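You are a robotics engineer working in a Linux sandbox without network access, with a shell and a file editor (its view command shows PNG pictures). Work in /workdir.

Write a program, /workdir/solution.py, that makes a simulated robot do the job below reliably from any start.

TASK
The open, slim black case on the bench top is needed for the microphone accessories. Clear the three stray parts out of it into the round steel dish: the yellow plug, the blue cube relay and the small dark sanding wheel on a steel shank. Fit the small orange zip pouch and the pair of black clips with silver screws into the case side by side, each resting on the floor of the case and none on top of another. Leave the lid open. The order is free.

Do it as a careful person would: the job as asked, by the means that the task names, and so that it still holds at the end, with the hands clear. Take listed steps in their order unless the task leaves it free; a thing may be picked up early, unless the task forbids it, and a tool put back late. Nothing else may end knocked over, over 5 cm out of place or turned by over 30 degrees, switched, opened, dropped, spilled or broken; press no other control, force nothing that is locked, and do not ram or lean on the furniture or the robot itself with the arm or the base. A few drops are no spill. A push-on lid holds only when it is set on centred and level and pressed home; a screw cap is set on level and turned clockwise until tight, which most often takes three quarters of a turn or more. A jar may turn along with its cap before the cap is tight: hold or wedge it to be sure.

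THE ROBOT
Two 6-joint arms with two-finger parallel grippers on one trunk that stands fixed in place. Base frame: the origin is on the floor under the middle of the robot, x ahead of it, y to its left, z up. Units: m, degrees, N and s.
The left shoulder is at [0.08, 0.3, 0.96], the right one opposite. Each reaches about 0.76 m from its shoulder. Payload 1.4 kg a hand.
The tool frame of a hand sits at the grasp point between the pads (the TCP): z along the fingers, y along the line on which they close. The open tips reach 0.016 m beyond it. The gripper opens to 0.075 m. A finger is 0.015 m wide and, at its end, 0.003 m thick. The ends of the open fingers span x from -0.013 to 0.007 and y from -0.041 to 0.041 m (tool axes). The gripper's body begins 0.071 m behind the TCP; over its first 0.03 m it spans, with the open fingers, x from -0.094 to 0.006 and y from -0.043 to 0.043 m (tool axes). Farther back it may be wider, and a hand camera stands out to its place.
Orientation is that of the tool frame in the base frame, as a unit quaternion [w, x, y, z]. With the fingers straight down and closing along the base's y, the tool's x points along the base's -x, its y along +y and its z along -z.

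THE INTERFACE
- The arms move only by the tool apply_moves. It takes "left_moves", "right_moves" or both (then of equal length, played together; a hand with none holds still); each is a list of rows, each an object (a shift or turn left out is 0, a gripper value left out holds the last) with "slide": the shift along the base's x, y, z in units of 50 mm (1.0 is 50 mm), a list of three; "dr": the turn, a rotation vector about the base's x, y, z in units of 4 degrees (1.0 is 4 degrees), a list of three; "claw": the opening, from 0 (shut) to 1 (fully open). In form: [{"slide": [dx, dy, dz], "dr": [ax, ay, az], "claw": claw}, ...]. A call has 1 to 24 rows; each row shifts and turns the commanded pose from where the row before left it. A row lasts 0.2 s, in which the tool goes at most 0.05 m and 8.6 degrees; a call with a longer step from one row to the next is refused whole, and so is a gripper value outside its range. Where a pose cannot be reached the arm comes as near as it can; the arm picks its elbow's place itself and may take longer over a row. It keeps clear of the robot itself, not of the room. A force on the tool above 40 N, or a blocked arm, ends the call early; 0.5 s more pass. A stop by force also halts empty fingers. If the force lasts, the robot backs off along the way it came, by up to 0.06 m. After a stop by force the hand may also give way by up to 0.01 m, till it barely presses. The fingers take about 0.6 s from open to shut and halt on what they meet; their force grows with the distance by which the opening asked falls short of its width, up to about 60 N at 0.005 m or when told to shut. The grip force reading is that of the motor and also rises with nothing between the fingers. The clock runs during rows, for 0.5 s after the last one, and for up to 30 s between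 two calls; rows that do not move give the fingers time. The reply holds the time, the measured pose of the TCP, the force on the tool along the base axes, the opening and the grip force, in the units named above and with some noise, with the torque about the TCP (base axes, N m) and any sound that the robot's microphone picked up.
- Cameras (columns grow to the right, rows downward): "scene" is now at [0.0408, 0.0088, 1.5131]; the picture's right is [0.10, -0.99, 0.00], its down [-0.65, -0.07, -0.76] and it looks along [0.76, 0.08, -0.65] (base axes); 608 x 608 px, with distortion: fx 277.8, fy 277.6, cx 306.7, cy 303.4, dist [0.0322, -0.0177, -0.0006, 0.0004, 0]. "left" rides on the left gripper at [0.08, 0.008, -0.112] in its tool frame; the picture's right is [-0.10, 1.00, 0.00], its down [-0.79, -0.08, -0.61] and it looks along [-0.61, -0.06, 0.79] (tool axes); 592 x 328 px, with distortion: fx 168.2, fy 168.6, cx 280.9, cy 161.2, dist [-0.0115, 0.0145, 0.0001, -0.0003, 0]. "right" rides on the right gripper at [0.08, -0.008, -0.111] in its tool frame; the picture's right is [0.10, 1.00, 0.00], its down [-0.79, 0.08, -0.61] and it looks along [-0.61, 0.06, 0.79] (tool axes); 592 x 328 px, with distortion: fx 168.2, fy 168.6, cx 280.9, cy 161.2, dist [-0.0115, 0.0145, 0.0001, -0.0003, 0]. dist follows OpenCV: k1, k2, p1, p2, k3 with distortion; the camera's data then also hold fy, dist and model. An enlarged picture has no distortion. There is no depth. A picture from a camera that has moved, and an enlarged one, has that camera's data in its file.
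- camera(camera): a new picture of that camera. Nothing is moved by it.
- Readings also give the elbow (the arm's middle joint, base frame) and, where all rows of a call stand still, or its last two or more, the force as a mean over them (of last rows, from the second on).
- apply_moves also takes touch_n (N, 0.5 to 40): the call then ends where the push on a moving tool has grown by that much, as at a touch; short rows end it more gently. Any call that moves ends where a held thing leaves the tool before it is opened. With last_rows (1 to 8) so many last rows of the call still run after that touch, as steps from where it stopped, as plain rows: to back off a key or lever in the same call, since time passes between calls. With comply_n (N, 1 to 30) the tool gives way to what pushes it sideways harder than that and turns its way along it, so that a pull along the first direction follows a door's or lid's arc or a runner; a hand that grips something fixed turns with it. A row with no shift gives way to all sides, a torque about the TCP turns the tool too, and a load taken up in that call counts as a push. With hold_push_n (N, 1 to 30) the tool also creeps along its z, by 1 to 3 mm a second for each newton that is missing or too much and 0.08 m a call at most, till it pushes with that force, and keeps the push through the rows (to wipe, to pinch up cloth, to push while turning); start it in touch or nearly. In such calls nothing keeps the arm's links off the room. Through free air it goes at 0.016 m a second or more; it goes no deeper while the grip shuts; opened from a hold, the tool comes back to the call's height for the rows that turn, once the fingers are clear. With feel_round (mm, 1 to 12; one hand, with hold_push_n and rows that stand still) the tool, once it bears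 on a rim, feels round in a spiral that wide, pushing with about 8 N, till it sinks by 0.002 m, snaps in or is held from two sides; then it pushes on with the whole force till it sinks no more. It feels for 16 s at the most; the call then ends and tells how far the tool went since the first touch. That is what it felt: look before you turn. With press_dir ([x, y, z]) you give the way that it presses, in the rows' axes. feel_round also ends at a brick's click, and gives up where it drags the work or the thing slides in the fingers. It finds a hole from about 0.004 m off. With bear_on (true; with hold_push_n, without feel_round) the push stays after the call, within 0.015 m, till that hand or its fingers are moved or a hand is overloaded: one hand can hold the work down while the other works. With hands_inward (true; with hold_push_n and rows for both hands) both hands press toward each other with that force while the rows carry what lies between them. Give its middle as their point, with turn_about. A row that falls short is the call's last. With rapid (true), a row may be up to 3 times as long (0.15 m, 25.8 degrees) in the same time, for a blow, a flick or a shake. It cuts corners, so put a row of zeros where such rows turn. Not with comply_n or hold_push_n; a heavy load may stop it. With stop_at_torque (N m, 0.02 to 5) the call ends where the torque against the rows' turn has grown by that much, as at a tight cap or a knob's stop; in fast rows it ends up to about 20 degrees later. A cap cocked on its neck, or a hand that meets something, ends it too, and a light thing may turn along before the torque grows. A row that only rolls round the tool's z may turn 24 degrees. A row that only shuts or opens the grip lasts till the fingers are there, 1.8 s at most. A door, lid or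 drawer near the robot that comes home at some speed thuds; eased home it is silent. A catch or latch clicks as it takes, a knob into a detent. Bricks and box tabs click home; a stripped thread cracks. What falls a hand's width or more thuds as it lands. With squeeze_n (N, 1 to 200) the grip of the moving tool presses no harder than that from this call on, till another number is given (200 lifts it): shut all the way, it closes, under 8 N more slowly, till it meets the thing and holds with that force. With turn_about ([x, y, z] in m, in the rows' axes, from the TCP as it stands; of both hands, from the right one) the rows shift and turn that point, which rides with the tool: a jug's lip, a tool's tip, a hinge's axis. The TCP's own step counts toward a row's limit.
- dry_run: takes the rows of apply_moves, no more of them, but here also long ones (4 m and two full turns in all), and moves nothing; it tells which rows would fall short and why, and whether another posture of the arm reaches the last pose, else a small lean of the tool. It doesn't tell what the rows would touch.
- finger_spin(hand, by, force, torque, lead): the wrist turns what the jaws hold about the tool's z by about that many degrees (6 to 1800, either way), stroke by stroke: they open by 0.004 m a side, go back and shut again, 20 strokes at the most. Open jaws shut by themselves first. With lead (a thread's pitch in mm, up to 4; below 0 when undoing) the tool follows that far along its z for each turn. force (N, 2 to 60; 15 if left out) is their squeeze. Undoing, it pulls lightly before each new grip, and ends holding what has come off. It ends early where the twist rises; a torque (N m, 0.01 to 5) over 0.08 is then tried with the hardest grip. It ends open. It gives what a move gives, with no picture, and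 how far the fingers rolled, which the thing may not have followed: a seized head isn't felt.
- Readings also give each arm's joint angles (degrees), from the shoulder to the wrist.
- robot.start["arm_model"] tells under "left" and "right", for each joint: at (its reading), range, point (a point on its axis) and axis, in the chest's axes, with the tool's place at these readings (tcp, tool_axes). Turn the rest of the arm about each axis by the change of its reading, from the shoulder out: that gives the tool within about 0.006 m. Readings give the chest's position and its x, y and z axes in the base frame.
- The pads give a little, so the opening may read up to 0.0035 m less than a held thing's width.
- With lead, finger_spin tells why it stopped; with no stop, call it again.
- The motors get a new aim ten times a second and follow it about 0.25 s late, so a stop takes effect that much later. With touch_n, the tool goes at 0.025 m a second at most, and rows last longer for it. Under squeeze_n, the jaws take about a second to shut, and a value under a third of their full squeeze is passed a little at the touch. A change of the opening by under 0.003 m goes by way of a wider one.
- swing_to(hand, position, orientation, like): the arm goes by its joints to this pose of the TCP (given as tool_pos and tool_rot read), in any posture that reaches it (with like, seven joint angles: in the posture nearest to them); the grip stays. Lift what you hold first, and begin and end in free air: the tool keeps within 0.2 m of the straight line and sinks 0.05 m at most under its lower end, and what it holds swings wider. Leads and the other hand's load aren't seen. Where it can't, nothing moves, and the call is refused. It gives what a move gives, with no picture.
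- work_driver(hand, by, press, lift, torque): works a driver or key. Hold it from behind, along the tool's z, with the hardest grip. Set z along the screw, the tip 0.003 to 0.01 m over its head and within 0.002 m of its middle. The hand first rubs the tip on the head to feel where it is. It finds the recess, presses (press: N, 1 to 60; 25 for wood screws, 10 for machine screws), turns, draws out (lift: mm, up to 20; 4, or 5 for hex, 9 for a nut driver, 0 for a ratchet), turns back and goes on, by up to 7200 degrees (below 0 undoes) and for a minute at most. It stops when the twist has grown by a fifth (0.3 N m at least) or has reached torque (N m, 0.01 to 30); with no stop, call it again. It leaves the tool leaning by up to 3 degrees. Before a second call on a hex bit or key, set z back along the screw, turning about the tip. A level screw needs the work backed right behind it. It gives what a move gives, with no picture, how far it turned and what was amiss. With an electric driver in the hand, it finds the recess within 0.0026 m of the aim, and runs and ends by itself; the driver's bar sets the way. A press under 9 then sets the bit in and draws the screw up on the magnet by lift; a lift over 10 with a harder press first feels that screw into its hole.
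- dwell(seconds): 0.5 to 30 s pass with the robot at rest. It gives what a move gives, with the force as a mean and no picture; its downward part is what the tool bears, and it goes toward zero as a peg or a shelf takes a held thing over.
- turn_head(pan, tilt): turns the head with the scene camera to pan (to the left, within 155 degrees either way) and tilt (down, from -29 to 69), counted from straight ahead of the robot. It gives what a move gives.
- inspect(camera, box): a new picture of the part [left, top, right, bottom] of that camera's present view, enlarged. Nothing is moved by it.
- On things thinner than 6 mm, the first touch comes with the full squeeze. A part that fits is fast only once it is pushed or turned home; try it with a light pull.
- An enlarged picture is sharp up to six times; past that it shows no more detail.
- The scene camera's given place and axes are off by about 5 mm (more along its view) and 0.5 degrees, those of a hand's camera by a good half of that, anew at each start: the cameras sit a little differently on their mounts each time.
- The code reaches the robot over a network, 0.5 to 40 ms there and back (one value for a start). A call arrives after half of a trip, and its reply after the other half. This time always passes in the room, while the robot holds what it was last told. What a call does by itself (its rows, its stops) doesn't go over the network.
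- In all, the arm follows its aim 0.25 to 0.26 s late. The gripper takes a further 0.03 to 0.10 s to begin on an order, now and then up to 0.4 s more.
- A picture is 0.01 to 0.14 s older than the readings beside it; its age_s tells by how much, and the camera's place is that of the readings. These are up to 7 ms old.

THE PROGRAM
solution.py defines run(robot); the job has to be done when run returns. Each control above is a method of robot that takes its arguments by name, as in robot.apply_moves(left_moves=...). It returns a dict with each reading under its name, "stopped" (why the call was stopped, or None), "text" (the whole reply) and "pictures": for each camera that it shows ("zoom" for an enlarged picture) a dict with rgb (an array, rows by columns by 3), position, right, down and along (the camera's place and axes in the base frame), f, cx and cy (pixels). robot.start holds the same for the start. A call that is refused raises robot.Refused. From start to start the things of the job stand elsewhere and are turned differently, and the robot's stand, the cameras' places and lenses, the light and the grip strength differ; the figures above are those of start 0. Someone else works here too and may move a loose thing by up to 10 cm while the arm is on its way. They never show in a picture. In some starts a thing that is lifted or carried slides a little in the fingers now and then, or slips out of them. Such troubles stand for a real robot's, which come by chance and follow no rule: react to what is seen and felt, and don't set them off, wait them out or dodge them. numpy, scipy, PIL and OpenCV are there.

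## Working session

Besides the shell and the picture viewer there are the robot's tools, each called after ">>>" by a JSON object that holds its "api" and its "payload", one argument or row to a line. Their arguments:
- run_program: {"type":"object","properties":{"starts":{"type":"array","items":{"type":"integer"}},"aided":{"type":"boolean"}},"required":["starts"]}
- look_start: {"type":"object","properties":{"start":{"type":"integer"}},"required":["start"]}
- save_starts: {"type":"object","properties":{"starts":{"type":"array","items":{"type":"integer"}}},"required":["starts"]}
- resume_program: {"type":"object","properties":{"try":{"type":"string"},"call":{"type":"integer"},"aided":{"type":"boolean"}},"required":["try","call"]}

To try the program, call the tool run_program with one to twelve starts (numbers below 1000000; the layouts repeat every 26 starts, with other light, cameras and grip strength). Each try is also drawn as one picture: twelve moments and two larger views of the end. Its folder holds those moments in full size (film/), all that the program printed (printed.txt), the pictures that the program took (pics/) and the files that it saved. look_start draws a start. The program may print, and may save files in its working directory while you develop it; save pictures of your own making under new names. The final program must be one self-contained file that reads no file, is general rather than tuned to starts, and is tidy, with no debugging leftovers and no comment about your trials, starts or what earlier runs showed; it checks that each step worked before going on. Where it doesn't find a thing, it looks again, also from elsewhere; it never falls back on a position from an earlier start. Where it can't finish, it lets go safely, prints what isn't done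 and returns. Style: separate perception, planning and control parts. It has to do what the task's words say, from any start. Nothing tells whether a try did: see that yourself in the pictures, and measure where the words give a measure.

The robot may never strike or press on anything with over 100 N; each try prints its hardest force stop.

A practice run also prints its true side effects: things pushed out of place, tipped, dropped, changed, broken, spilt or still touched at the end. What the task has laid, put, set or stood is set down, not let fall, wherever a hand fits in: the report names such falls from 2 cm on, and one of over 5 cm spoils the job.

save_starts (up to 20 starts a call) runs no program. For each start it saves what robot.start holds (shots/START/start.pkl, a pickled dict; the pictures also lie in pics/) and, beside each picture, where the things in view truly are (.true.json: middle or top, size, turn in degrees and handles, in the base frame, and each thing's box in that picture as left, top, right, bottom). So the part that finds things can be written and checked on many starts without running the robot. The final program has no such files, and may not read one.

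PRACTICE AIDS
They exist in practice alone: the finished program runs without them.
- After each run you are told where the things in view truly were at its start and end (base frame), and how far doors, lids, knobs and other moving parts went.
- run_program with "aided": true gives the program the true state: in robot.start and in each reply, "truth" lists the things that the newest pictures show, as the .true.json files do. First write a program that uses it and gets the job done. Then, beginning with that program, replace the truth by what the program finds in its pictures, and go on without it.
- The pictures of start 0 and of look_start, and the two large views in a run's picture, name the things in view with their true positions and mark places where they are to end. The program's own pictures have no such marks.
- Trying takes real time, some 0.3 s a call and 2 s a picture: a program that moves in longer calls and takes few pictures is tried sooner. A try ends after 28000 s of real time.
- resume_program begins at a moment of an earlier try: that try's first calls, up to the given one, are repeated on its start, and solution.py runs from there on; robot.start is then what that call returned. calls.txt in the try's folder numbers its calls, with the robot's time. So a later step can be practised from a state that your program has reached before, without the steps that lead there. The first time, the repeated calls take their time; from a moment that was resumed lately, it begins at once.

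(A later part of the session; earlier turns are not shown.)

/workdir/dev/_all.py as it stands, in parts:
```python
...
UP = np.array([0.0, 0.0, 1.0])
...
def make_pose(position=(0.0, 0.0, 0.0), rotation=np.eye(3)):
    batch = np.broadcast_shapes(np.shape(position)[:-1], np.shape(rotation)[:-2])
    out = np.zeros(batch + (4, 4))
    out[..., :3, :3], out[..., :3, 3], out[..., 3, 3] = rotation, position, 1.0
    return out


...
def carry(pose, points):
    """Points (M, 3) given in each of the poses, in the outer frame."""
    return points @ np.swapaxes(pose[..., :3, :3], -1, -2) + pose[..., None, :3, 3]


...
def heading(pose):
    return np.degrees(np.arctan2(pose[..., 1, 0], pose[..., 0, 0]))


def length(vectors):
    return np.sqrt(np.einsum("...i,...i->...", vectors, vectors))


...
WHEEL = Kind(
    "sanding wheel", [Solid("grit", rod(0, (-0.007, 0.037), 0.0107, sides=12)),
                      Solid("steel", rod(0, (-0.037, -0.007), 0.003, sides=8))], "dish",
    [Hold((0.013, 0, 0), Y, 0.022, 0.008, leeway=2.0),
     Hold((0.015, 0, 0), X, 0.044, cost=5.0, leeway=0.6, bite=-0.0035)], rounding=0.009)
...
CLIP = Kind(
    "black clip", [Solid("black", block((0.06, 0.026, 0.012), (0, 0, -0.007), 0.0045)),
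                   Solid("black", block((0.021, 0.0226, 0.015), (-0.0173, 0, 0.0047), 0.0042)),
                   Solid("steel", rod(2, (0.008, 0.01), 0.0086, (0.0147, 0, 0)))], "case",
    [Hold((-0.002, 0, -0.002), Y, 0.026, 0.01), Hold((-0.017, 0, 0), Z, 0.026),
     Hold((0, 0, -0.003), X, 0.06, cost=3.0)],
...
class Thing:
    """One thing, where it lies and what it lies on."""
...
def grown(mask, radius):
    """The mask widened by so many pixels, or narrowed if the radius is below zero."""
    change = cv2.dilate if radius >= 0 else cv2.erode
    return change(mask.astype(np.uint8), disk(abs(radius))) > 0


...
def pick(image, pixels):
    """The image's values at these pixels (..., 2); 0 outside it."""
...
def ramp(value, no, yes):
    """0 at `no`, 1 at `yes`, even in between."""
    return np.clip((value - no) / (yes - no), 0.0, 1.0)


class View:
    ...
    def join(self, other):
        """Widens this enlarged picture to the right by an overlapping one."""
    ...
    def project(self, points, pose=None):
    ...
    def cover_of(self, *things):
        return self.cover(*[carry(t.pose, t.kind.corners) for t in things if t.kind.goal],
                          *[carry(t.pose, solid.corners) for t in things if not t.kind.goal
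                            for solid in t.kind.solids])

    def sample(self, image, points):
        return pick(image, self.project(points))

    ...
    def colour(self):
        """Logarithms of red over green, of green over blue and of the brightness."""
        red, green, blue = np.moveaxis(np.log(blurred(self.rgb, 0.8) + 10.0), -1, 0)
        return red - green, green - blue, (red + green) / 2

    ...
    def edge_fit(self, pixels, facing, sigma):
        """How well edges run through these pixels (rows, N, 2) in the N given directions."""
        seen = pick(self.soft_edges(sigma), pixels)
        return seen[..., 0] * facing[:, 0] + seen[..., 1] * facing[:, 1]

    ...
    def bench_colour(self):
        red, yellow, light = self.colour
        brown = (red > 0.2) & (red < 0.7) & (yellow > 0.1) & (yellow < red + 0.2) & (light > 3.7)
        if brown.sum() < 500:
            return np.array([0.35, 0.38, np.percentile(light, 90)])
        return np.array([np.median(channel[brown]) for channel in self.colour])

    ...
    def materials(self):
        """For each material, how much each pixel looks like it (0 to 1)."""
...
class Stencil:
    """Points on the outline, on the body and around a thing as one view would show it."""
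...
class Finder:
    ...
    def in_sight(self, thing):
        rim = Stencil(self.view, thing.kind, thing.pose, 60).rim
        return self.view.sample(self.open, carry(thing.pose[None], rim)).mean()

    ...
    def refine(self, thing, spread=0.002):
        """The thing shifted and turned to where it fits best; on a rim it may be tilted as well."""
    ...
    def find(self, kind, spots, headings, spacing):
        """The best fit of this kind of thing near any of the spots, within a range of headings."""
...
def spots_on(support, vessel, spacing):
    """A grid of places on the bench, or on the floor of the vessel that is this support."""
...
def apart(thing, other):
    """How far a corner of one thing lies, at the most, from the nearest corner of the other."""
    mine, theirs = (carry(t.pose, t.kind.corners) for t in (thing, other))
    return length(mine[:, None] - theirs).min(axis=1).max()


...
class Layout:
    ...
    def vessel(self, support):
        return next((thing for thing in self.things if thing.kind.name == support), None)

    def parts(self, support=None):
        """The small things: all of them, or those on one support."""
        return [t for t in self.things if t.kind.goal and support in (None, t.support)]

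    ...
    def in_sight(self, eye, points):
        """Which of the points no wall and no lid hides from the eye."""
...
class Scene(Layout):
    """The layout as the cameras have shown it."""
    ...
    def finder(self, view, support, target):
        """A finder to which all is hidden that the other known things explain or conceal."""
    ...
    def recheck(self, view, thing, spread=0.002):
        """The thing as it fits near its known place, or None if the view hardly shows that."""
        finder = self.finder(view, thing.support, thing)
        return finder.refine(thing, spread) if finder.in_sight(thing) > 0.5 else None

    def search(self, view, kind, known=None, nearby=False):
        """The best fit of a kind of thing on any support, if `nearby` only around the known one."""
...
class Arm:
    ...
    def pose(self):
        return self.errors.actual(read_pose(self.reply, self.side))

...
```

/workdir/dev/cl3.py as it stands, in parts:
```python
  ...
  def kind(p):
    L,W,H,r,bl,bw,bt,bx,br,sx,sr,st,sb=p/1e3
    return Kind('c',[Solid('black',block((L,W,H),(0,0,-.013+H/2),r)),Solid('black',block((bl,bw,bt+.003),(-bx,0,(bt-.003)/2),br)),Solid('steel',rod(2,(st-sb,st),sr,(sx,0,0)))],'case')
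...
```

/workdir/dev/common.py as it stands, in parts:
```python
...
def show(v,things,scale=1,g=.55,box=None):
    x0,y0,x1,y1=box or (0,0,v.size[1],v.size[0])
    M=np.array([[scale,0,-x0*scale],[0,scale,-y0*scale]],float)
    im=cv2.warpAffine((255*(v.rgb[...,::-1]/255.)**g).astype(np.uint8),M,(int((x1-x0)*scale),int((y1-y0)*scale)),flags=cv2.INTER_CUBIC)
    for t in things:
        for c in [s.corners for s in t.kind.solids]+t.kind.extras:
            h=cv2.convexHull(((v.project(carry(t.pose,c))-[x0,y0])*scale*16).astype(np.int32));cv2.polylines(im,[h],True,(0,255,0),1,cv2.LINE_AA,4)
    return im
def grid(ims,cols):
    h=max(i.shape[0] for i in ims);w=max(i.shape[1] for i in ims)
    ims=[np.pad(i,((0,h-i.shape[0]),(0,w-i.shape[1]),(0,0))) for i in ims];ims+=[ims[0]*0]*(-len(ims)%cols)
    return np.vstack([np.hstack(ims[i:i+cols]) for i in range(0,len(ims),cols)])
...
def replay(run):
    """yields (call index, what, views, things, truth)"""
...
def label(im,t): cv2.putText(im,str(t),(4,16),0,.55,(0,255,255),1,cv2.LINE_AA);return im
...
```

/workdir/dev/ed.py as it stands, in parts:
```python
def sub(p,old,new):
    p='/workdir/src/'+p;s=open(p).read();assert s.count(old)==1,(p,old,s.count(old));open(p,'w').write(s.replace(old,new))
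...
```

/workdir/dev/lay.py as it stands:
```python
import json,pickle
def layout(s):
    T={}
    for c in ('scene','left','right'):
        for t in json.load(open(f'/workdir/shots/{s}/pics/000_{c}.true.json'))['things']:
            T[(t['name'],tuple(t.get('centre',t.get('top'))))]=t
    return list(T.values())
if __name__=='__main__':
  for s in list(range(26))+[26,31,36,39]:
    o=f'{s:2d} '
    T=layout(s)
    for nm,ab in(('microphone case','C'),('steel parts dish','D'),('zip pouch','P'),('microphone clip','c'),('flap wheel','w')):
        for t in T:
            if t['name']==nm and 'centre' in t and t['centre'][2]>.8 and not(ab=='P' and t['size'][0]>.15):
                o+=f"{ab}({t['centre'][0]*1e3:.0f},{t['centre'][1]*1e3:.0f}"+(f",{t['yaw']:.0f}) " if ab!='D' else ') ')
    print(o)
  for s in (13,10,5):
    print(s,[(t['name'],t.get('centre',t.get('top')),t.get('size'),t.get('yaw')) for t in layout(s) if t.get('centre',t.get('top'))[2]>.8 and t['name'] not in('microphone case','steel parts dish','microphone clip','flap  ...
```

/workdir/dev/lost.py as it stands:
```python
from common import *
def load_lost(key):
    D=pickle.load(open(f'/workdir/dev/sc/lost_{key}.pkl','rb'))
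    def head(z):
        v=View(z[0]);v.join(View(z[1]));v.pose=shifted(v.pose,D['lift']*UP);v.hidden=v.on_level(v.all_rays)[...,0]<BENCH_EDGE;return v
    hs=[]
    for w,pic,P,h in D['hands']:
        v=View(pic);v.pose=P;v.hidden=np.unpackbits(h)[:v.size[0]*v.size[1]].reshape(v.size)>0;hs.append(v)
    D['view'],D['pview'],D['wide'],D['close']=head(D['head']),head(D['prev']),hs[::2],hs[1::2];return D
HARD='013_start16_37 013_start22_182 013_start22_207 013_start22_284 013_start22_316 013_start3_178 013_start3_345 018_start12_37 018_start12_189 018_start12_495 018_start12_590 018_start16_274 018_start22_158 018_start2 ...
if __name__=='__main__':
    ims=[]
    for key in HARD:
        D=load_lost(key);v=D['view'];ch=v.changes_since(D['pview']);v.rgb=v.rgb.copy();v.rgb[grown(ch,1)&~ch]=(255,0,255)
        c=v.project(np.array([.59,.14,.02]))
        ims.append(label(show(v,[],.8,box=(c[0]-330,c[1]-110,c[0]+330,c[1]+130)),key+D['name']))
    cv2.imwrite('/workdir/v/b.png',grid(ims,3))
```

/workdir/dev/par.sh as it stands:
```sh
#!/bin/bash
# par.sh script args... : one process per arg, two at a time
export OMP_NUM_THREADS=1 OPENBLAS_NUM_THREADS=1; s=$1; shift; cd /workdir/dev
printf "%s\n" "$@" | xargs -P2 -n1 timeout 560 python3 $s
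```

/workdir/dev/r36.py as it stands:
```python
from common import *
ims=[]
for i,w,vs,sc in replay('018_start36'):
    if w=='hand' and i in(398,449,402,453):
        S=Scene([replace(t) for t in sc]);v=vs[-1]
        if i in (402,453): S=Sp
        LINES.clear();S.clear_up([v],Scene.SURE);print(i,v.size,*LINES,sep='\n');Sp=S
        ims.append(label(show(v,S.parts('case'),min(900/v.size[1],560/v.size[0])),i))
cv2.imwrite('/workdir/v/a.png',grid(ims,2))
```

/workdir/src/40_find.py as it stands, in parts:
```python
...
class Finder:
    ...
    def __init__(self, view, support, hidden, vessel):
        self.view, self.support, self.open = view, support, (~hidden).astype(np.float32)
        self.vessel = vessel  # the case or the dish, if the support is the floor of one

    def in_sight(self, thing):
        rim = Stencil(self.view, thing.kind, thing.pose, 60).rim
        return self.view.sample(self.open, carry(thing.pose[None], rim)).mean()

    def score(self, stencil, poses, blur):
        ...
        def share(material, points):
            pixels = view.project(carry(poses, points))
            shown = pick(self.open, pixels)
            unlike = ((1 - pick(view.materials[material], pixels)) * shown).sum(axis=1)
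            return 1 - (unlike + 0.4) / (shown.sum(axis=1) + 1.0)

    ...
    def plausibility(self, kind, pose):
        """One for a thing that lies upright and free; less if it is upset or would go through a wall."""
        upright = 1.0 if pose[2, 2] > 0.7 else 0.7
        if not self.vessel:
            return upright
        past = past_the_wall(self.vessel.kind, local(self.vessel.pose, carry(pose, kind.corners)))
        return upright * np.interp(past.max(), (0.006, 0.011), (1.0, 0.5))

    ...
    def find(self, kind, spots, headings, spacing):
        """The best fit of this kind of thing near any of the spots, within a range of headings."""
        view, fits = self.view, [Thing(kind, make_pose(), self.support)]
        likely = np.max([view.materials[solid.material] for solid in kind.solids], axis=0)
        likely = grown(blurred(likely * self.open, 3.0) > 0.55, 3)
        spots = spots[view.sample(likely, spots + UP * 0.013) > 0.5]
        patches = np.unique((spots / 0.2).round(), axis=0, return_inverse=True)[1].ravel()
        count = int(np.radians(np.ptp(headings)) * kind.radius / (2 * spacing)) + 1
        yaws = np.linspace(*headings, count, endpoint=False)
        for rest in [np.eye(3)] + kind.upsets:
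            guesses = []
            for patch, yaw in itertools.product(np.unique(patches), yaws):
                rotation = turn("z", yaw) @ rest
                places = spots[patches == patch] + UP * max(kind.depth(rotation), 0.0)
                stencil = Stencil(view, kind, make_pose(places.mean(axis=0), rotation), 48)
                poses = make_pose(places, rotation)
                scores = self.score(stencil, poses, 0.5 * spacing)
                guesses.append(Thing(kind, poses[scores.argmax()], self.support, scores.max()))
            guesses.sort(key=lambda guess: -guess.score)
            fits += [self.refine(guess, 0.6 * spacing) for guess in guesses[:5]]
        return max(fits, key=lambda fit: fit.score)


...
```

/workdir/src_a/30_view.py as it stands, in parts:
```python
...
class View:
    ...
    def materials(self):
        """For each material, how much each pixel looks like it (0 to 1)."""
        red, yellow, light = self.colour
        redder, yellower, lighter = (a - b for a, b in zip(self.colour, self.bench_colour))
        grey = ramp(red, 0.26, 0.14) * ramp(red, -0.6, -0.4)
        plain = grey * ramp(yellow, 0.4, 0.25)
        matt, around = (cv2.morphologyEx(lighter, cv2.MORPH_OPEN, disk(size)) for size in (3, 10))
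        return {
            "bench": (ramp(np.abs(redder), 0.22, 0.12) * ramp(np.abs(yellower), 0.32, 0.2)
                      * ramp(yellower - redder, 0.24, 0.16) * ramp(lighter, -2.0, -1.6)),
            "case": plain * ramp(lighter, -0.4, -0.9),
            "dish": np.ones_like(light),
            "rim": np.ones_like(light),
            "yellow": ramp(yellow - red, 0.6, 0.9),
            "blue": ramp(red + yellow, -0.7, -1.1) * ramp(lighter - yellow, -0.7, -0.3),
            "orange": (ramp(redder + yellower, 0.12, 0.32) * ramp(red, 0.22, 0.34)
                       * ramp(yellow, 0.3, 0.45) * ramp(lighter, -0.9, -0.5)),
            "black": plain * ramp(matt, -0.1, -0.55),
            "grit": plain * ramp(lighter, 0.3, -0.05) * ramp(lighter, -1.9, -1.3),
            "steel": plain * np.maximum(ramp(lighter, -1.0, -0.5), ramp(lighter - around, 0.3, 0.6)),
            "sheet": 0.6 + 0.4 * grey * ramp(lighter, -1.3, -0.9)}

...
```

View /workdir/v/a.png

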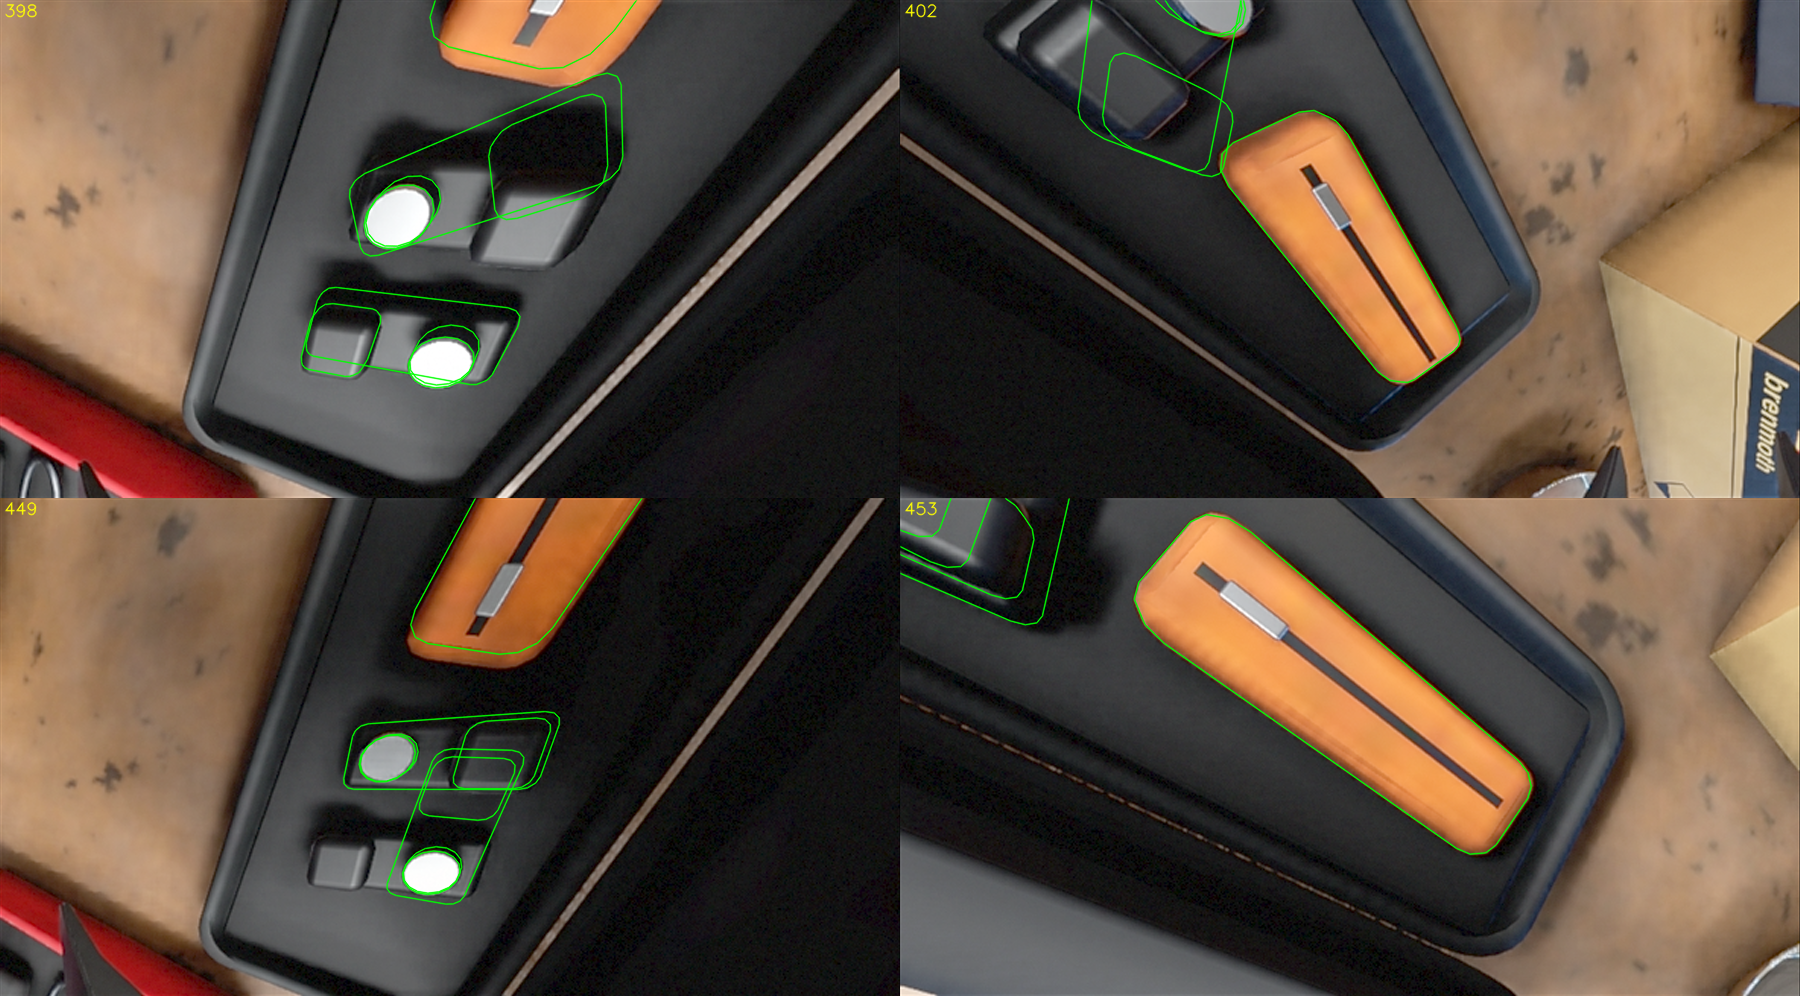

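```bash
cd /workdir/dev && cat > r37.py <<'EOF'
from common import *
def comps(F,t,blur=0.0005):
    v=F.view;st=Stencil(v,t.kind,t.pose,120);P=t.pose[None]
    def share(m,pts):
        px=v.project(carry(P,pts));sh=pick(F.open,px);return float((1-(((1-pick(v.materials[m],px))*sh).sum(1)+.4)/(sh.sum(1)+1))[0])
    rim=v.project(carry(P,st.rim));sh=pick(F.open,rim);e=v.edge_fit(rim,st.facing,blur*v.focal[0]/length(t.position-v.eye))*sh
    bd=e@st.sectors/(sh@st.sectors+1e-3)
    return f"sc {t.score:.2f} edge {e.mean():.2f} {bd[0].round(2)} shown {sh.mean():.2f} col {[round(share(*b),2) for b in st.bodies if len(b[1])]} halo {share(F.support,st.halo):.2f}"
if __name__=='__main__':
  ims=[]
  for i,w,vs,sc in replay('018_start36'):
    if w=='hand' and i in(398,449):
        S=Scene([replace(t) for t in sc]);v=vs[-1];print(i,v.bench_colour,v.focal);out=[]
        for t in S.parts('case'):
            if t.kind is not CLIP: continue
            F=S.finder(v,'case',t)
            for sp in(.001,.002,.004,.006):
                f=F.refine(t,sp);print(sp,(f.position-t.position)[:2]*1e3,round(heading(f.pose)-heading(t.pose)),comps(F,f))
                if sp==.002: out.append(f)
            f=S.search(v,CLIP,t,True);print('far',comps(F,f))
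        ims.append(label(show(v,out,1.5),i))
        e=np.hypot(*np.moveaxis(v.edges,-1,0));ims.append(cv2.resize(cv2.cvtColor((e*255).astype(np.uint8),cv2.COLOR_GRAY2BGR),None,fx=1.5,fy=1.5))
  cv2.imwrite('/workdir/v/a.png',grid(ims,2))
EOF
timeout 500 python3 r37.py
```

```text
398 [0.38 0.38 4.75] [364.5 364.5]
0.001 [-3.75  2.  ] 2 sc 0.20 edge 0.44 [0.42 0.49 0.4  0.42] shown 1.00 col [0.83, 0.47, 0.98] halo 0.98
0.002 [-3.75  2.  ] 2 sc 0.20 edge 0.44 [0.42 0.49 0.4  0.42] shown 1.00 col [0.83, 0.47, 0.98] halo 0.98
0.004 [-0.25 -3.25] 27 sc 0.29 edge 0.34 [0.28 0.35 0.34 0.46] shown 1.00 col [0.89, 0.93, 0.98] halo 0.77
0.006 [-0.38 -3.38] 27 sc 0.29 edge 0.34 [0.28 0.35 0.34 0.46] shown 1.00 col [0.89, 0.93, 0.98] halo 0.77
far sc 0.32 edge 0.33 [0.27 0.35 0.29 0.49] shown 1.00 col [0.87, 0.98, 0.98] halo 0.94
0.001 [-3.5  2. ] -3 sc 0.22 edge 0.54 [0.68 0.66 0.41 0.47] shown 1.00 col [0.79, 0.6, 0.98] halo 0.72
0.002 [-3.5  2. ] -3 sc 0.22 edge 0.54 [0.68 0.66 0.41 0.47] shown 1.00 col [0.79, 0.6, 0.98] halo 0.72
0.004 [-3.5  2. ] -3 sc 0.22 edge 0.54 [0.68 0.66 0.41 0.47] shown 1.00 col [0.79, 0.6, 0.98] halo 0.72
0.006 [-5.62  6.75] 16 sc 0.18 edge 0.42 [0.4  0.46 0.36 0.54] shown 1.00 col [0.79, 0.61, 0.98] halo 0.64
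far sc 0.28 edge 0.36 [0.39 0.34 0.32 0.36] shown 1.00 col [0.98] halo 0.79
449 [0.4  0.41 4.47] [321.3 321.3]
0.001 [0.25 2.5 ] 4 sc 0.45 edge 0.44 [0.37 0.46 0.45 0.49] shown 1.00 col [0.94, 0.98, 0.98] halo 0.99
0.002 [0.25 2.5 ] 4 sc 0.45 edge 0.44 [0.37 0.46 0.45 0.49] shown 1.00 col [0.94, 0.98, 0.98] halo 0.99
0.004 [0.25 2.5 ] 4 sc 0.45 edge 0.44 [0.37 0.46 0.45 0.49] shown 1.00 col [0.94, 0.98, 0.98] halo 0.99
0.006 [0.   2.25] 4 sc 0.46 edge 0.43 [0.37 0.43 0.43 0.53] shown 1.00 col [0.96, 0.98, 0.98] halo 0.99
far sc 0.46 edge 0.44 [0.36 0.44 0.45 0.48] shown 1.00 col [0.95, 0.98, 0.98] halo 0.99
0.001 [0. 2.] -3 sc 0.16 edge 0.52 [0.65 0.63 0.41 0.47] shown 1.00 col [0.67, 0.55, 0.98] halo 0.74
0.002 [0. 2.] -3 sc 0.16 edge 0.52 [0.65 0.63 0.41 0.47] shown 1.00 col [0.67, 0.55, 0.98] halo 0.74
0.004 [ 0.  -2.5] 337 sc 0.22 edge 0.35 [0.37 0.32 0.39 0.31] shown 1.00 col [0.72, 0.87, 0.98] halo 0.72
0.006 [ 0.   -2.25] 338 sc 0.22 edge 0.35 [0.37 0.33 0.39 0.32] shown 1.00 col [0.72, 0.85, 0.98] halo 0.72
far sc 0.35 edge 0.34 [0.32 0.45 0.58 0.6 ] shown 0.71 col [0.9, 0.96, 0.98] halo 0.80
```

View /workdir/v/a.png

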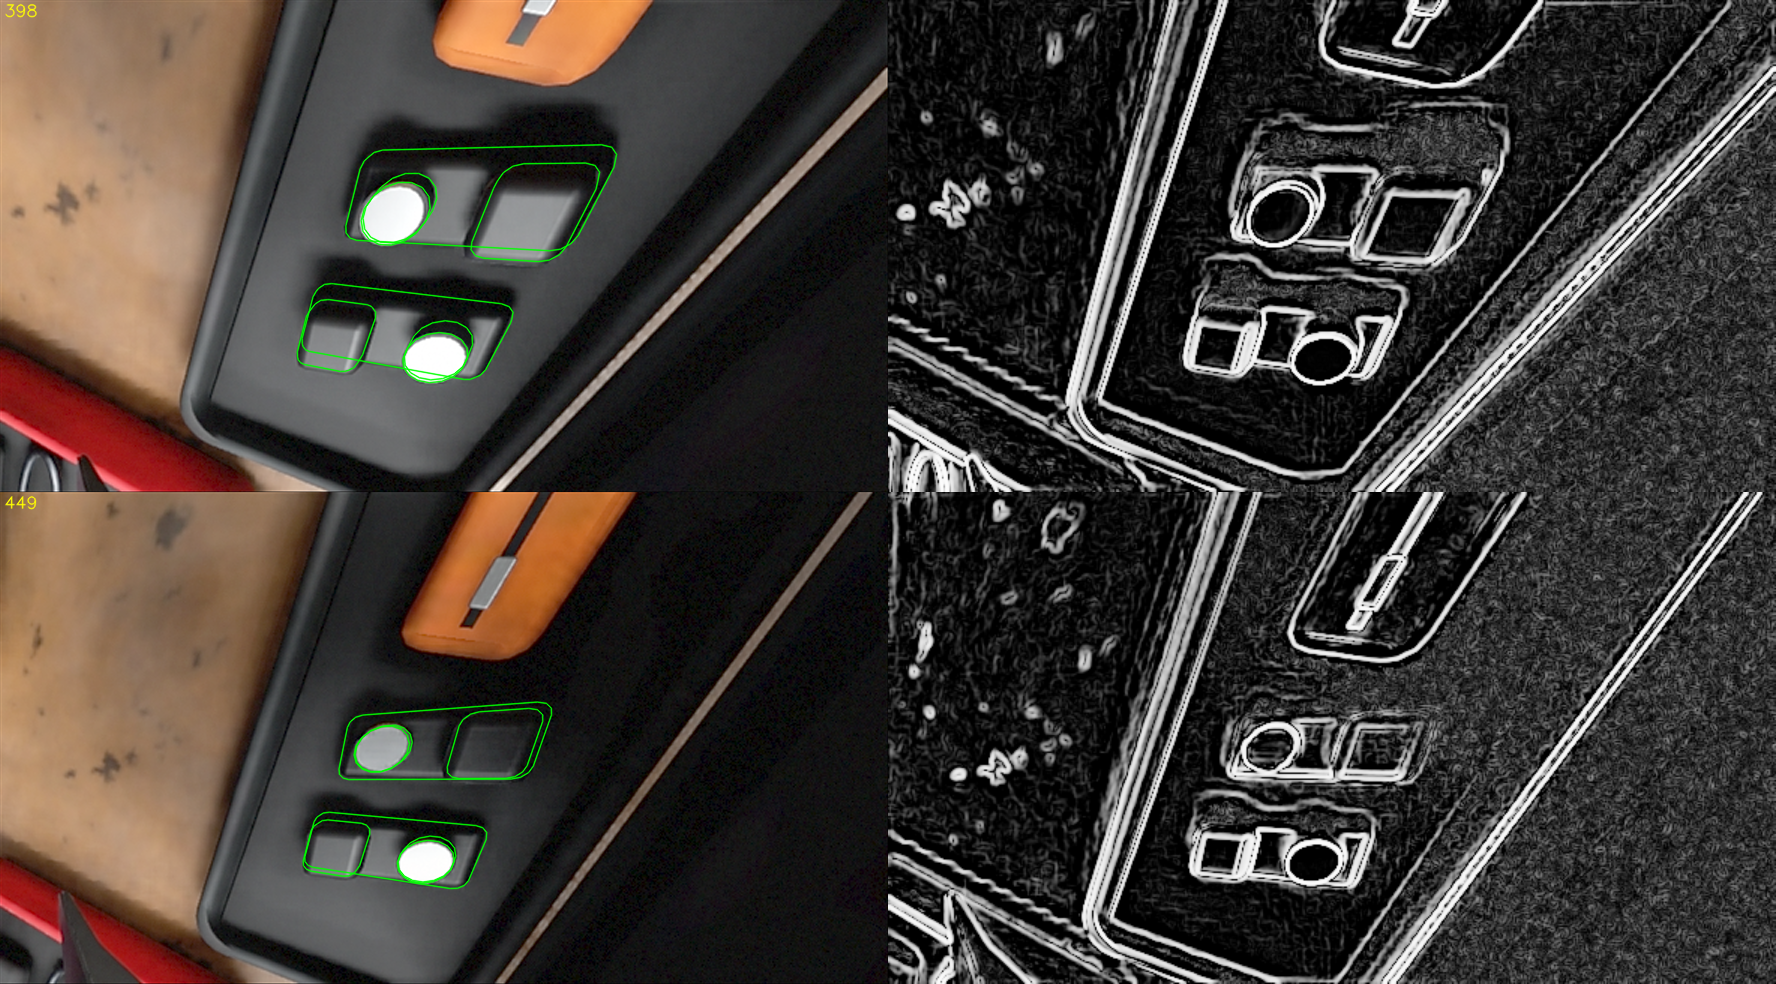

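```bash
cd /workdir/dev && cat > r38.py <<'EOF'
from common import *
for run in sys.argv[1:]:
    R={'head':[],'hand':[]}
    for i,w,vs,sc in replay(run):
        if w in R and sc:
            if w=='head' and len(R[w])>3: continue
            S=Scene(sc);v=vs[-1];c=S.vessel('case')
            if not c: continue
            P=spots_on('case',c,.006)
            P=P[S.in_sight(v.eye,P+.002*UP)&(v.sample(~(v.hidden|grown(v.cover_of(*S.parts()),8)),P)>.99)]
            if not len(P): continue
            r=v.eye-P;R[w].append(np.c_[r[:,2]/length(r),v.sample(v.colour[2],P)-v.bench_colour[2]])
    s=run
    for w in R:
        if not R[w]: continue
        A=np.vstack(R[w]);s+=' '+w
        for a,b in itertools.pairwise((.4,.6,.7,.8,.85,.9,.95,1)):
            m=(A[:,0]>a)&(A[:,0]<=b)
            if w=='hand' or m.sum()>20: s+=' %5.1f/%4.1f'%tuple(np.percentile(A[m,1],(50,95))) if m.sum()>20 else '      -    '
    print(s,flush=True)
EOF
./par.sh r38.py 018_start36 016_start52 016_start59 016_start62 016_start70 016_start72 016_start75 016_start77 012_start31 012_start41 012_start50 011_start13 011_start15
```

```text
016_start52 head  -0.7/-0.6  -0.7/-0.3 hand  -1.2/-0.9  -1.1/-0.7  -1.2/-0.9  -1.3/-1.1  -1.5/-1.3      -          -    
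018_start36 head  -1.2/ 0.7  -1.2/-0.8  -1.1/-0.8 hand  -1.8/-1.1  -1.4/-0.5  -1.2/-0.5  -0.9/-0.5  -1.1/-0.6  -1.0/-0.4  -1.6/-0.8
016_start59 head  -1.1/-1.0  -1.5/-0.9 hand  -1.3/-0.7  -1.1/-0.7  -1.2/-0.7  -1.2/-1.1      -          -          -    
016_start62 head  -1.0/-0.9  -0.9/-0.7  -1.0/-0.8 hand  -1.7/-1.1  -1.7/ 0.2  -1.5/-0.9  -1.2/-0.9  -1.0/-0.8  -1.5/-0.9  -1.8/-0.8
016_start70 head  -1.0/-0.9  -1.0/-0.9 hand  -1.1/-0.9  -1.1/-0.9  -1.2/-1.0  -1.2/-1.1      -          -          -    
016_start75 head  -1.0/-0.8  -1.5/-0.9 hand  -1.0/-0.7  -1.1/-0.8  -1.1/-0.9  -1.2/-1.1  -1.8/-1.1  -1.7/-1.3  -1.8/-1.6
016_start72 head  -1.1/-0.9  -1.0/-0.8  -1.1/-0.7 hand  -1.8/-1.0  -1.4/-0.2  -1.1/-0.5  -1.0/-0.6  -1.0/-0.7  -1.3/-1.1  -1.5/-1.1
016_start77 head  -1.3/-1.0  -1.0/-0.9 hand  -1.4/-0.8  -1.1/-0.7  -1.0/-0.7  -0.9/-0.6  -1.0/-0.6  -1.0/-0.6  -1.0/-0.7
012_start31 head  -1.1/-1.0  -1.1/-0.8  -1.1/-0.8 hand  -1.8/-0.9  -1.2/-0.7  -1.0/-0.8  -1.1/-0.9  -1.8/-1.3  -1.9/-1.7  -1.6/-1.0
012_start41 head  -1.2/-0.5  -1.2/ 0.8 hand  -1.4/-0.5  -1.4/ 0.7  -1.3/-0.6  -1.2/-0.6  -1.9/-0.6  -1.9/-1.3  -1.9/-1.2
012_start50 head  -1.4/-1.0  -1.0/-0.9 hand  -1.2/-0.3  -1.1/-0.5  -0.9/-0.5  -0.9/-0.5  -1.0/-0.5  -0.8/-0.4      -    
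011_start13 head  -1.0/ 0.2  -1.0/-0.5 hand  -1.3/-0.9  -1.2/-0.8  -1.2/-0.7  -1.3/-0.7  -1.2/-0.7  -1.0/-0.8  -0.8/-0.8
011_start15 head  -0.7/-0.6  -1.1/-0.6 hand  -0.6/-0.2  -1.2/-0.2  -1.2/-0.3  -1.3/-0.6  -1.8/-0.7  -2.0/-1.4  -2.0/-1.5
```

```bash
cd /workdir/dev && cat > r39.py <<'EOF'
from common import *
def variant(v,on):
    M=v.materials
    if 'case0' not in M:
        M['case0'],M['black0']=M['case'],M['black']
        red,yellow,light=v.colour;lighter=light-v.bench_colour[2]
        plain=ramp(red,.26,.14)*ramp(red,-.6,-.4)*ramp(yellow,.4,.25)
        M['case1']=plain*ramp(lighter,.6,-.2)
    M['case'],M['black']=(M['case1'],M['case1']) if on else (M['case0'],M['black0'])
def best(S,v,kind,t):
    F=S.finder(v,'case',t);f=F.find(kind,spots_on('case',S.vessel('case'),.003),(0,360),.003)
    return f if f.score>0 and F.in_sight(f)>.55 else Thing(kind,make_pose())
for run in sys.argv[1:]:
    last=None;out={0:[],1:[]};done=set();hands=[]
    for i,w,vs,sc in replay(run):
        if w=='head': last=vs[-1];hands=[]
        if w=='hand' and vs[-1].focal[0]>200: hands.append(vs[-1])
        if w=='scene' and all(t.score for t in sc) and len(sc)==8:
            S=Scene(sc);key=(tuple(sorted(t.kind.name for t in S.parts('case') if t.kind in(CLIP,WHEEL))),round(heading(S.vessel('case').pose)/30))
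            if key in done or not key[0]: continue
            done.add(key)
            for v in [last]+hands:
              for on in(0,1):
                variant(v,on);s='H' if v is last else 'h'
                for t in S.parts('case'):
                    if t.kind in(CLIP,WHEEL):
                        n=S.recheck(v,t,.004)
                        if n:
                            f=best(S,v,t.kind,t);s+=f' {t.kind.name[-1]}{n.score*100:.0f}'+(f'~{apart(n,t)*1e3:.0f}' if apart(n,t)>.005 else '')+(f'!{f.score*100:.0f}' if apart(f,t)>.008 else '')
                s+=f' g{best(S,v,CLIP,None).score*100:.0f},{best(S,v,WHEEL,None).score*100:.0f}'
                out[on].append(s)
    print(run,'\n  ',' | '.join(out[0]),'\n  ',' | '.join(out[1]),flush=True)
EOF
time ./par.sh r39.py 016_start52 016_start59 016_start62 016_start70 016_start72 016_start75 016_start77 012_start31 012_start41 012_start50 011_start13 011_start15
```

```text
016_start59 
   H l64~6 g25,0 | H p51~6 g22,12 | H p50~7 p43~7 g21,13 
   H l64~6 g25,0 | H p51~6 g22,14 | H p50~7 p42~7 g21,13
016_start52 
   H l62~12!62 g25,0 | H p53~13!53 g23,23 | H p53~13!53 p42~14!42 g23,22 
   H l62~12!62 g25,0 | H p52~12!52 g24,24 | H p52~13!52 p41~14!35 g23,23
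016_start70 
   H l62 g24,0 | H p55 g22,0 | H p54 p51 g22,0 
   H l62 g25,0 | H p55 g22,0 | H p53 p50 g22,0
016_start62 
   H l35 g13,0 | H p55 g18,0 | H p55 p56 g16,0 | H g0,3 | h p62 p63 g24,9 
   H l35 g14,0 | H p52 g19,0 | H p52 p54 g16,0 | H g0,4 | h p62 p63 g24,9
016_start75 
   H l63 g22,0 | H p59 g22,0 | H p58 p41 g21,0 
   H l63 g23,0 | H p58 g22,0 | H p57 p40 g21,0
016_start72 
   H l56 g13,0 | H p59 g12,8 | H p58 p57 g13,0 | H g0,0 | h p43 p45!49 g0,13 
   H l56 g15,0 | H p58 g13,9 | H p58 p56 g0,0 | H g0,0 | h p53 p64 g0,17
016_start77 
   H l40 g19,14 | H p62 g18,23 | H p63 p61 g18,24 
   H l42 g21,14 | H p62 g18,24 | H p63 p60 g18,25
012_start31 
   H l53 g17,0 | H p53 g19,0 | H p52 p57 g20,0 | H g0,0 | h p44 p46!42 g19,0 
   H l53 g15,0 | H p52 g21,0 | H p52 p54~11 g20,0 | H g0,0 | h p44 p46!42 g19,0
012_start41 
   H l52~9!52 g16,19 | H p54~7 g16,8 | H p53~6 p64~7 g15,0 | H p51~10!54 g0,0 | h p54 p55~8 g33,13 
   H l52~9!52 g16,19 | H p54~7 g16,8 | H p53~6 p65~7 g16,0 | H p51~10!53 g0,0 | h p54 p55~8!55 g33,13
012_start50 
   H l46 g0,18 | H p56 g16,16 | H p56 p57 g15,17 
   H l46 g0,19 | H p56 g20,17 | H p56 p56 g20,17
011_start13 
   H l35~18!35 g15,22 | H p57~11!57 g12,13 | H p52~11!52 p57~14!58 g12,13 
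   H l35~18!35 g17,24 | H p57~11!56 g12,13 | H p52~11!52 p57~14!57 g12,13
011_start15 
   H l42~9!42 g13,0 | H p62 g15,0 | H p61~5 p64 g15,0 | H p62 p62 g13,0 | H p43~6!43 g20,12 | h p62~13!62 p54 g19,0 
   H l43~8!43 g14,0 | H p61 g15,0 | H p59 p60 g15,0 | H p61 p60 g13,0 | H p43~6!43 g20,12 | h p63~13!63 p54 g19,0
real	3m33.106s
user	6m37.722s
sys	0m2.374s
```

```bash
cd /workdir && cat > dev/e.py <<'EOF'
from ed import *
sub('30_view.py','"case": plain * ramp(lighter, -0.4, -0.9),','"case": plain * ramp(lighter, 0.6, -0.2),')
sub('40_find.py','''        self.vessel = vessel  # the case or the dish, if the support is the floor of one
''','''        self.vessel = vessel  # the case or the dish, if the support is the floor of one
        self.materials = dict(view.materials)
        if support == "case":  # there, black may shine as grey as the floor does
            self.materials["black"] = self.materials["case"]
''')
sub('40_find.py','pick(view.materials[material], pixels)','pick(self.materials[material], pixels)')
sub('40_find.py','np.max([view.materials[solid.material] for','np.max([self.materials[solid.material] for')
sub('40_find.py','"""One for a thing that lies upright and free; less if it is upset or would go through a wall."""','"""One for an upright thing; less if it is upset or would reach through a wall."""')
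EOF
cd dev && python3 e.py && timeout 500 python3 r36.py
```

```text
398
(328, 592)
[-1]    clear orange pouch None 0.0 bench [-613.78 -136.72]
[-1]    clear black clip 0.44 0.45 case [-3.23  2.07]
[-1]    clear black clip 0.53 0.53 case [-3.55  2.39]
402
(328, 592)
[-1]    clear orange pouch 0.86 0.86 case [-2.11  3.2 ]
449
(328, 592)
[-1]    clear orange pouch None 0.05 bench [233.52  79.95]
[-1]    clear black clip 0.47 0.47 case [0.19 2.23]
[-1]    clear black clip 0.47 0.48 case [-1.18  4.95]
453
(328, 592)
[-1]    clear orange pouch 0.83 0.83 case [0.32 4.6 ]
```

View /workdir/v/a.png

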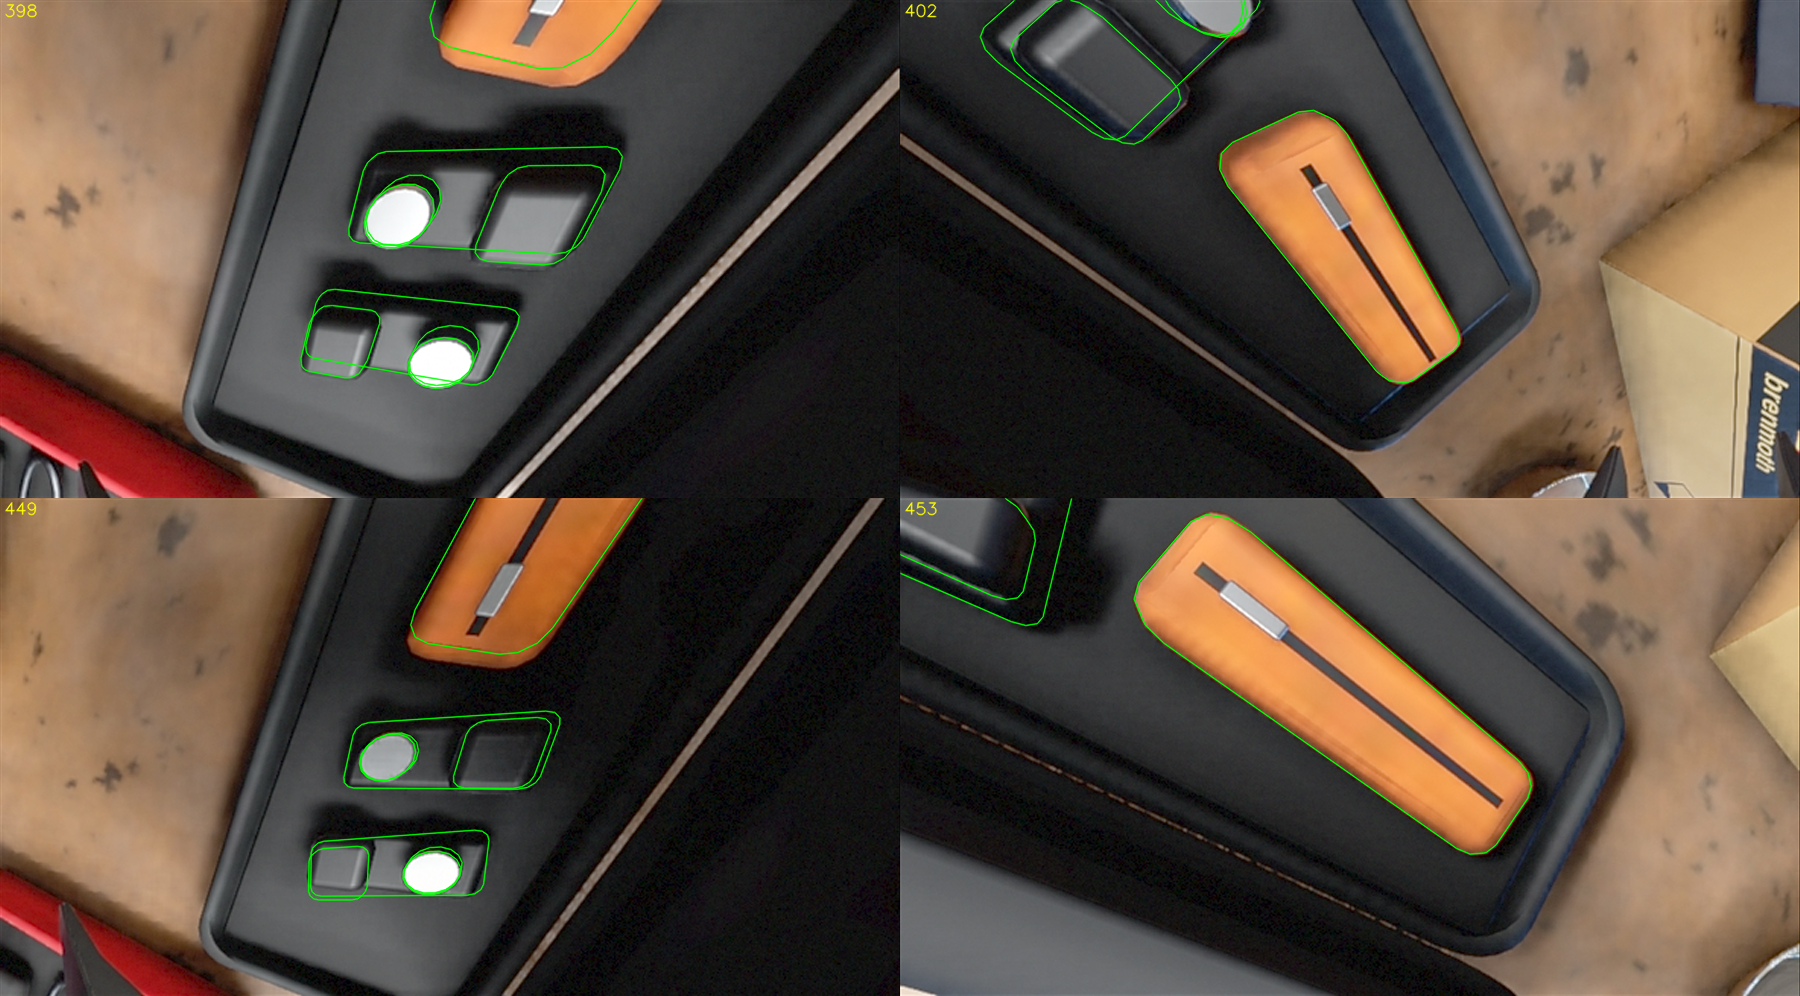

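```bash
cd /workdir/dev && cat lost0.py && ls sc/lost_* | wc -l && cat > l1.py <<'EOF'
from lost import *
ims=[]
for key in HARD[int(sys.argv[1])::2]:
    D=load_lost(key);v=D['view']
    print(key,D['name'],len(D['close']),[ (x[0][-5:],x[2]) for x in D['before']],D.keys() if not ims else '',D['truth'] if not ims else '')
    ims.append(1)
EOF
python3 l1.py 0 | cut -c1-900
```

```text
from common import *
import glob
for d in sorted(glob.glob('/workdir/runs/01[38]_*')):
    run=d.split('/')[-1];N=open(d+'/notes.txt').read().split('\n')
    drops=[(int(l[1:l.index(']')]),' '.join(l.split()[2:4])) for l in N if ' DROP ' in l]
    if not drops: continue
    L=loadlog(run);i=-1;zs=[];ev=[]
    for n,k,r in L:
        if n!='keep':
            i+=1
            if n=='inspect' and k['camera']=='scene': zs.append(r)
            elif n=='inspect': pic=('zoom',r)
            elif n=='camera': pic=(k['camera'],r)
        elif k[0]=='head': ev.append((i,'head',zs[-2:],k))
        elif k[0]=='hand': ev.append((i,'hand',pic,k))
        else: ev.append((i,k[0],None,k))
    lift=float([l for l in N if 'LIFT' in l][0].split()[-1])/1e3
    sc=[j for j,e in enumerate(ev) if e[1]=='scene']
    for at,name in drops:
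        a=[j for j in sc if ev[j][0]>at][:2];b=[j for j in sc if ev[j][0]<at][-2:]
        head=ev[a[0]-1];prev=ev[b[0]-1];hands=[e for e in ev[a[0]:a[1]] if e[1]=='hand']
        tr=[t for r in head[2]+[e[2][1] for e in hands] for t in r.get('truth',[]) if NAMES.get(t['name']) is KINDS[name] and t['centre'][2]>.8]
        tr=list({tuple(t['centre']):(t['centre'],t['yaw'],t.get('tilt')) for t in tr}.values())
        D=dict(name=name,lift=lift,head=[r['pictures']['zoom'] for r in head[2]],prev=[r['pictures']['zoom'] for r in prev[2]],before=ev[b[1]][3][1:],first=ev[a[0]][3][1:],after=ev[a[1]][3][1:],hands=[(e[2][0],e[2][1]['pictures'][e[2][0]],e[3][1],e[3][2]) for e in hands],truth=tr)
        pickle.dump(D,open(f'sc/lost_{run}_{at}.pkl','wb'))
        f=[x for x in D['after'] if x[0]==name][-1:]
        print(run,at,name,len(hands)//2,tr,[((x[1][:3,3]*1e3).round().tolist(),x[2],round(float(x[3]),2)) for x in f] if len(D['after'])==len(D['before']) else 'MISSING')
45
013_start16_37 blue relay 3 [('case', 'bench'), ('dish', 'bench'), (' plug', 'case'), ('relay', 'case'), ('wheel', 'case'), ('pouch', 'bench'), (' clip', 'bench'), (' clip', 'bench')] dict_keys(['name', 'lift', 'head', 'prev', 'before', 'first', 'after', 'hands', 'truth', 'view', 'pview', 'wide', 'close']) [([0.602, 0.141, 0.884], -99.0, 90)]
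013_start22_207 black clip 3 [('case', 'bench'), ('dish', 'bench'), (' clip', 'bench'), (' clip', 'bench'), ('relay', 'dish'), ('wheel', 'dish'), (' plug', 'dish')]  
013_start22_316 black clip 3 [('case', 'bench'), ('dish', 'bench'), ('relay', 'dish'), ('wheel', 'dish'), (' plug', 'dish'), ('pouch', 'case'), (' clip', 'case'), (' clip', 'case')]  
013_start3_345 black clip 3 [('case', 'bench'), ('dish', 'bench'), (' clip', 'bench'), (' clip', 'bench'), ('relay', 'dish'), ('wheel', 'dish'), (' plug', 'dish'), ('pouch', 'bench')]  
018_start12_189 sanding wheel 3 [('case', 'bench'), ('dish', 'bench'), ('pouch', 'bench'), (' clip', 'bench'), (' clip', 'bench'), ('relay', 'dish'), (' plug', 'dish'), ('wheel', 'bench')]  
018_start12_590 black clip 3 [('case', 'bench'), ('dish', 'bench'), (' clip', 'bench'), (' clip', 'bench'), ('relay', 'dish'), (' plug', 'dish'), ('pouch', 'bench')]  
018_start22_158 orange pouch 3 [('case', 'bench'), ('dish', 'bench'), ('pouch', 'bench'), (' clip', 'bench'), (' clip', 'bench'), ('relay', 'dish'), (' plug', 'dish'), ('wheel', 'dish')]  
018_start22_290 black clip 3 [('case', 'bench'), ('dish', 'bench'), ('relay', 'dish'), (' plug', 'dish'), ('wheel', 'dish'), ('pouch', 'case'), (' clip', 'case'), (' clip', 'bench')]  
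018_start3_176 black clip 3 [('case', 'bench'), ('dish', 'bench'), (' clip', 'bench'), ('relay', 'dish'), (' plug', 'dish'), ('wheel', 'dish'), ('pouch', 'bench'), (' clip', 'bench')]  
```

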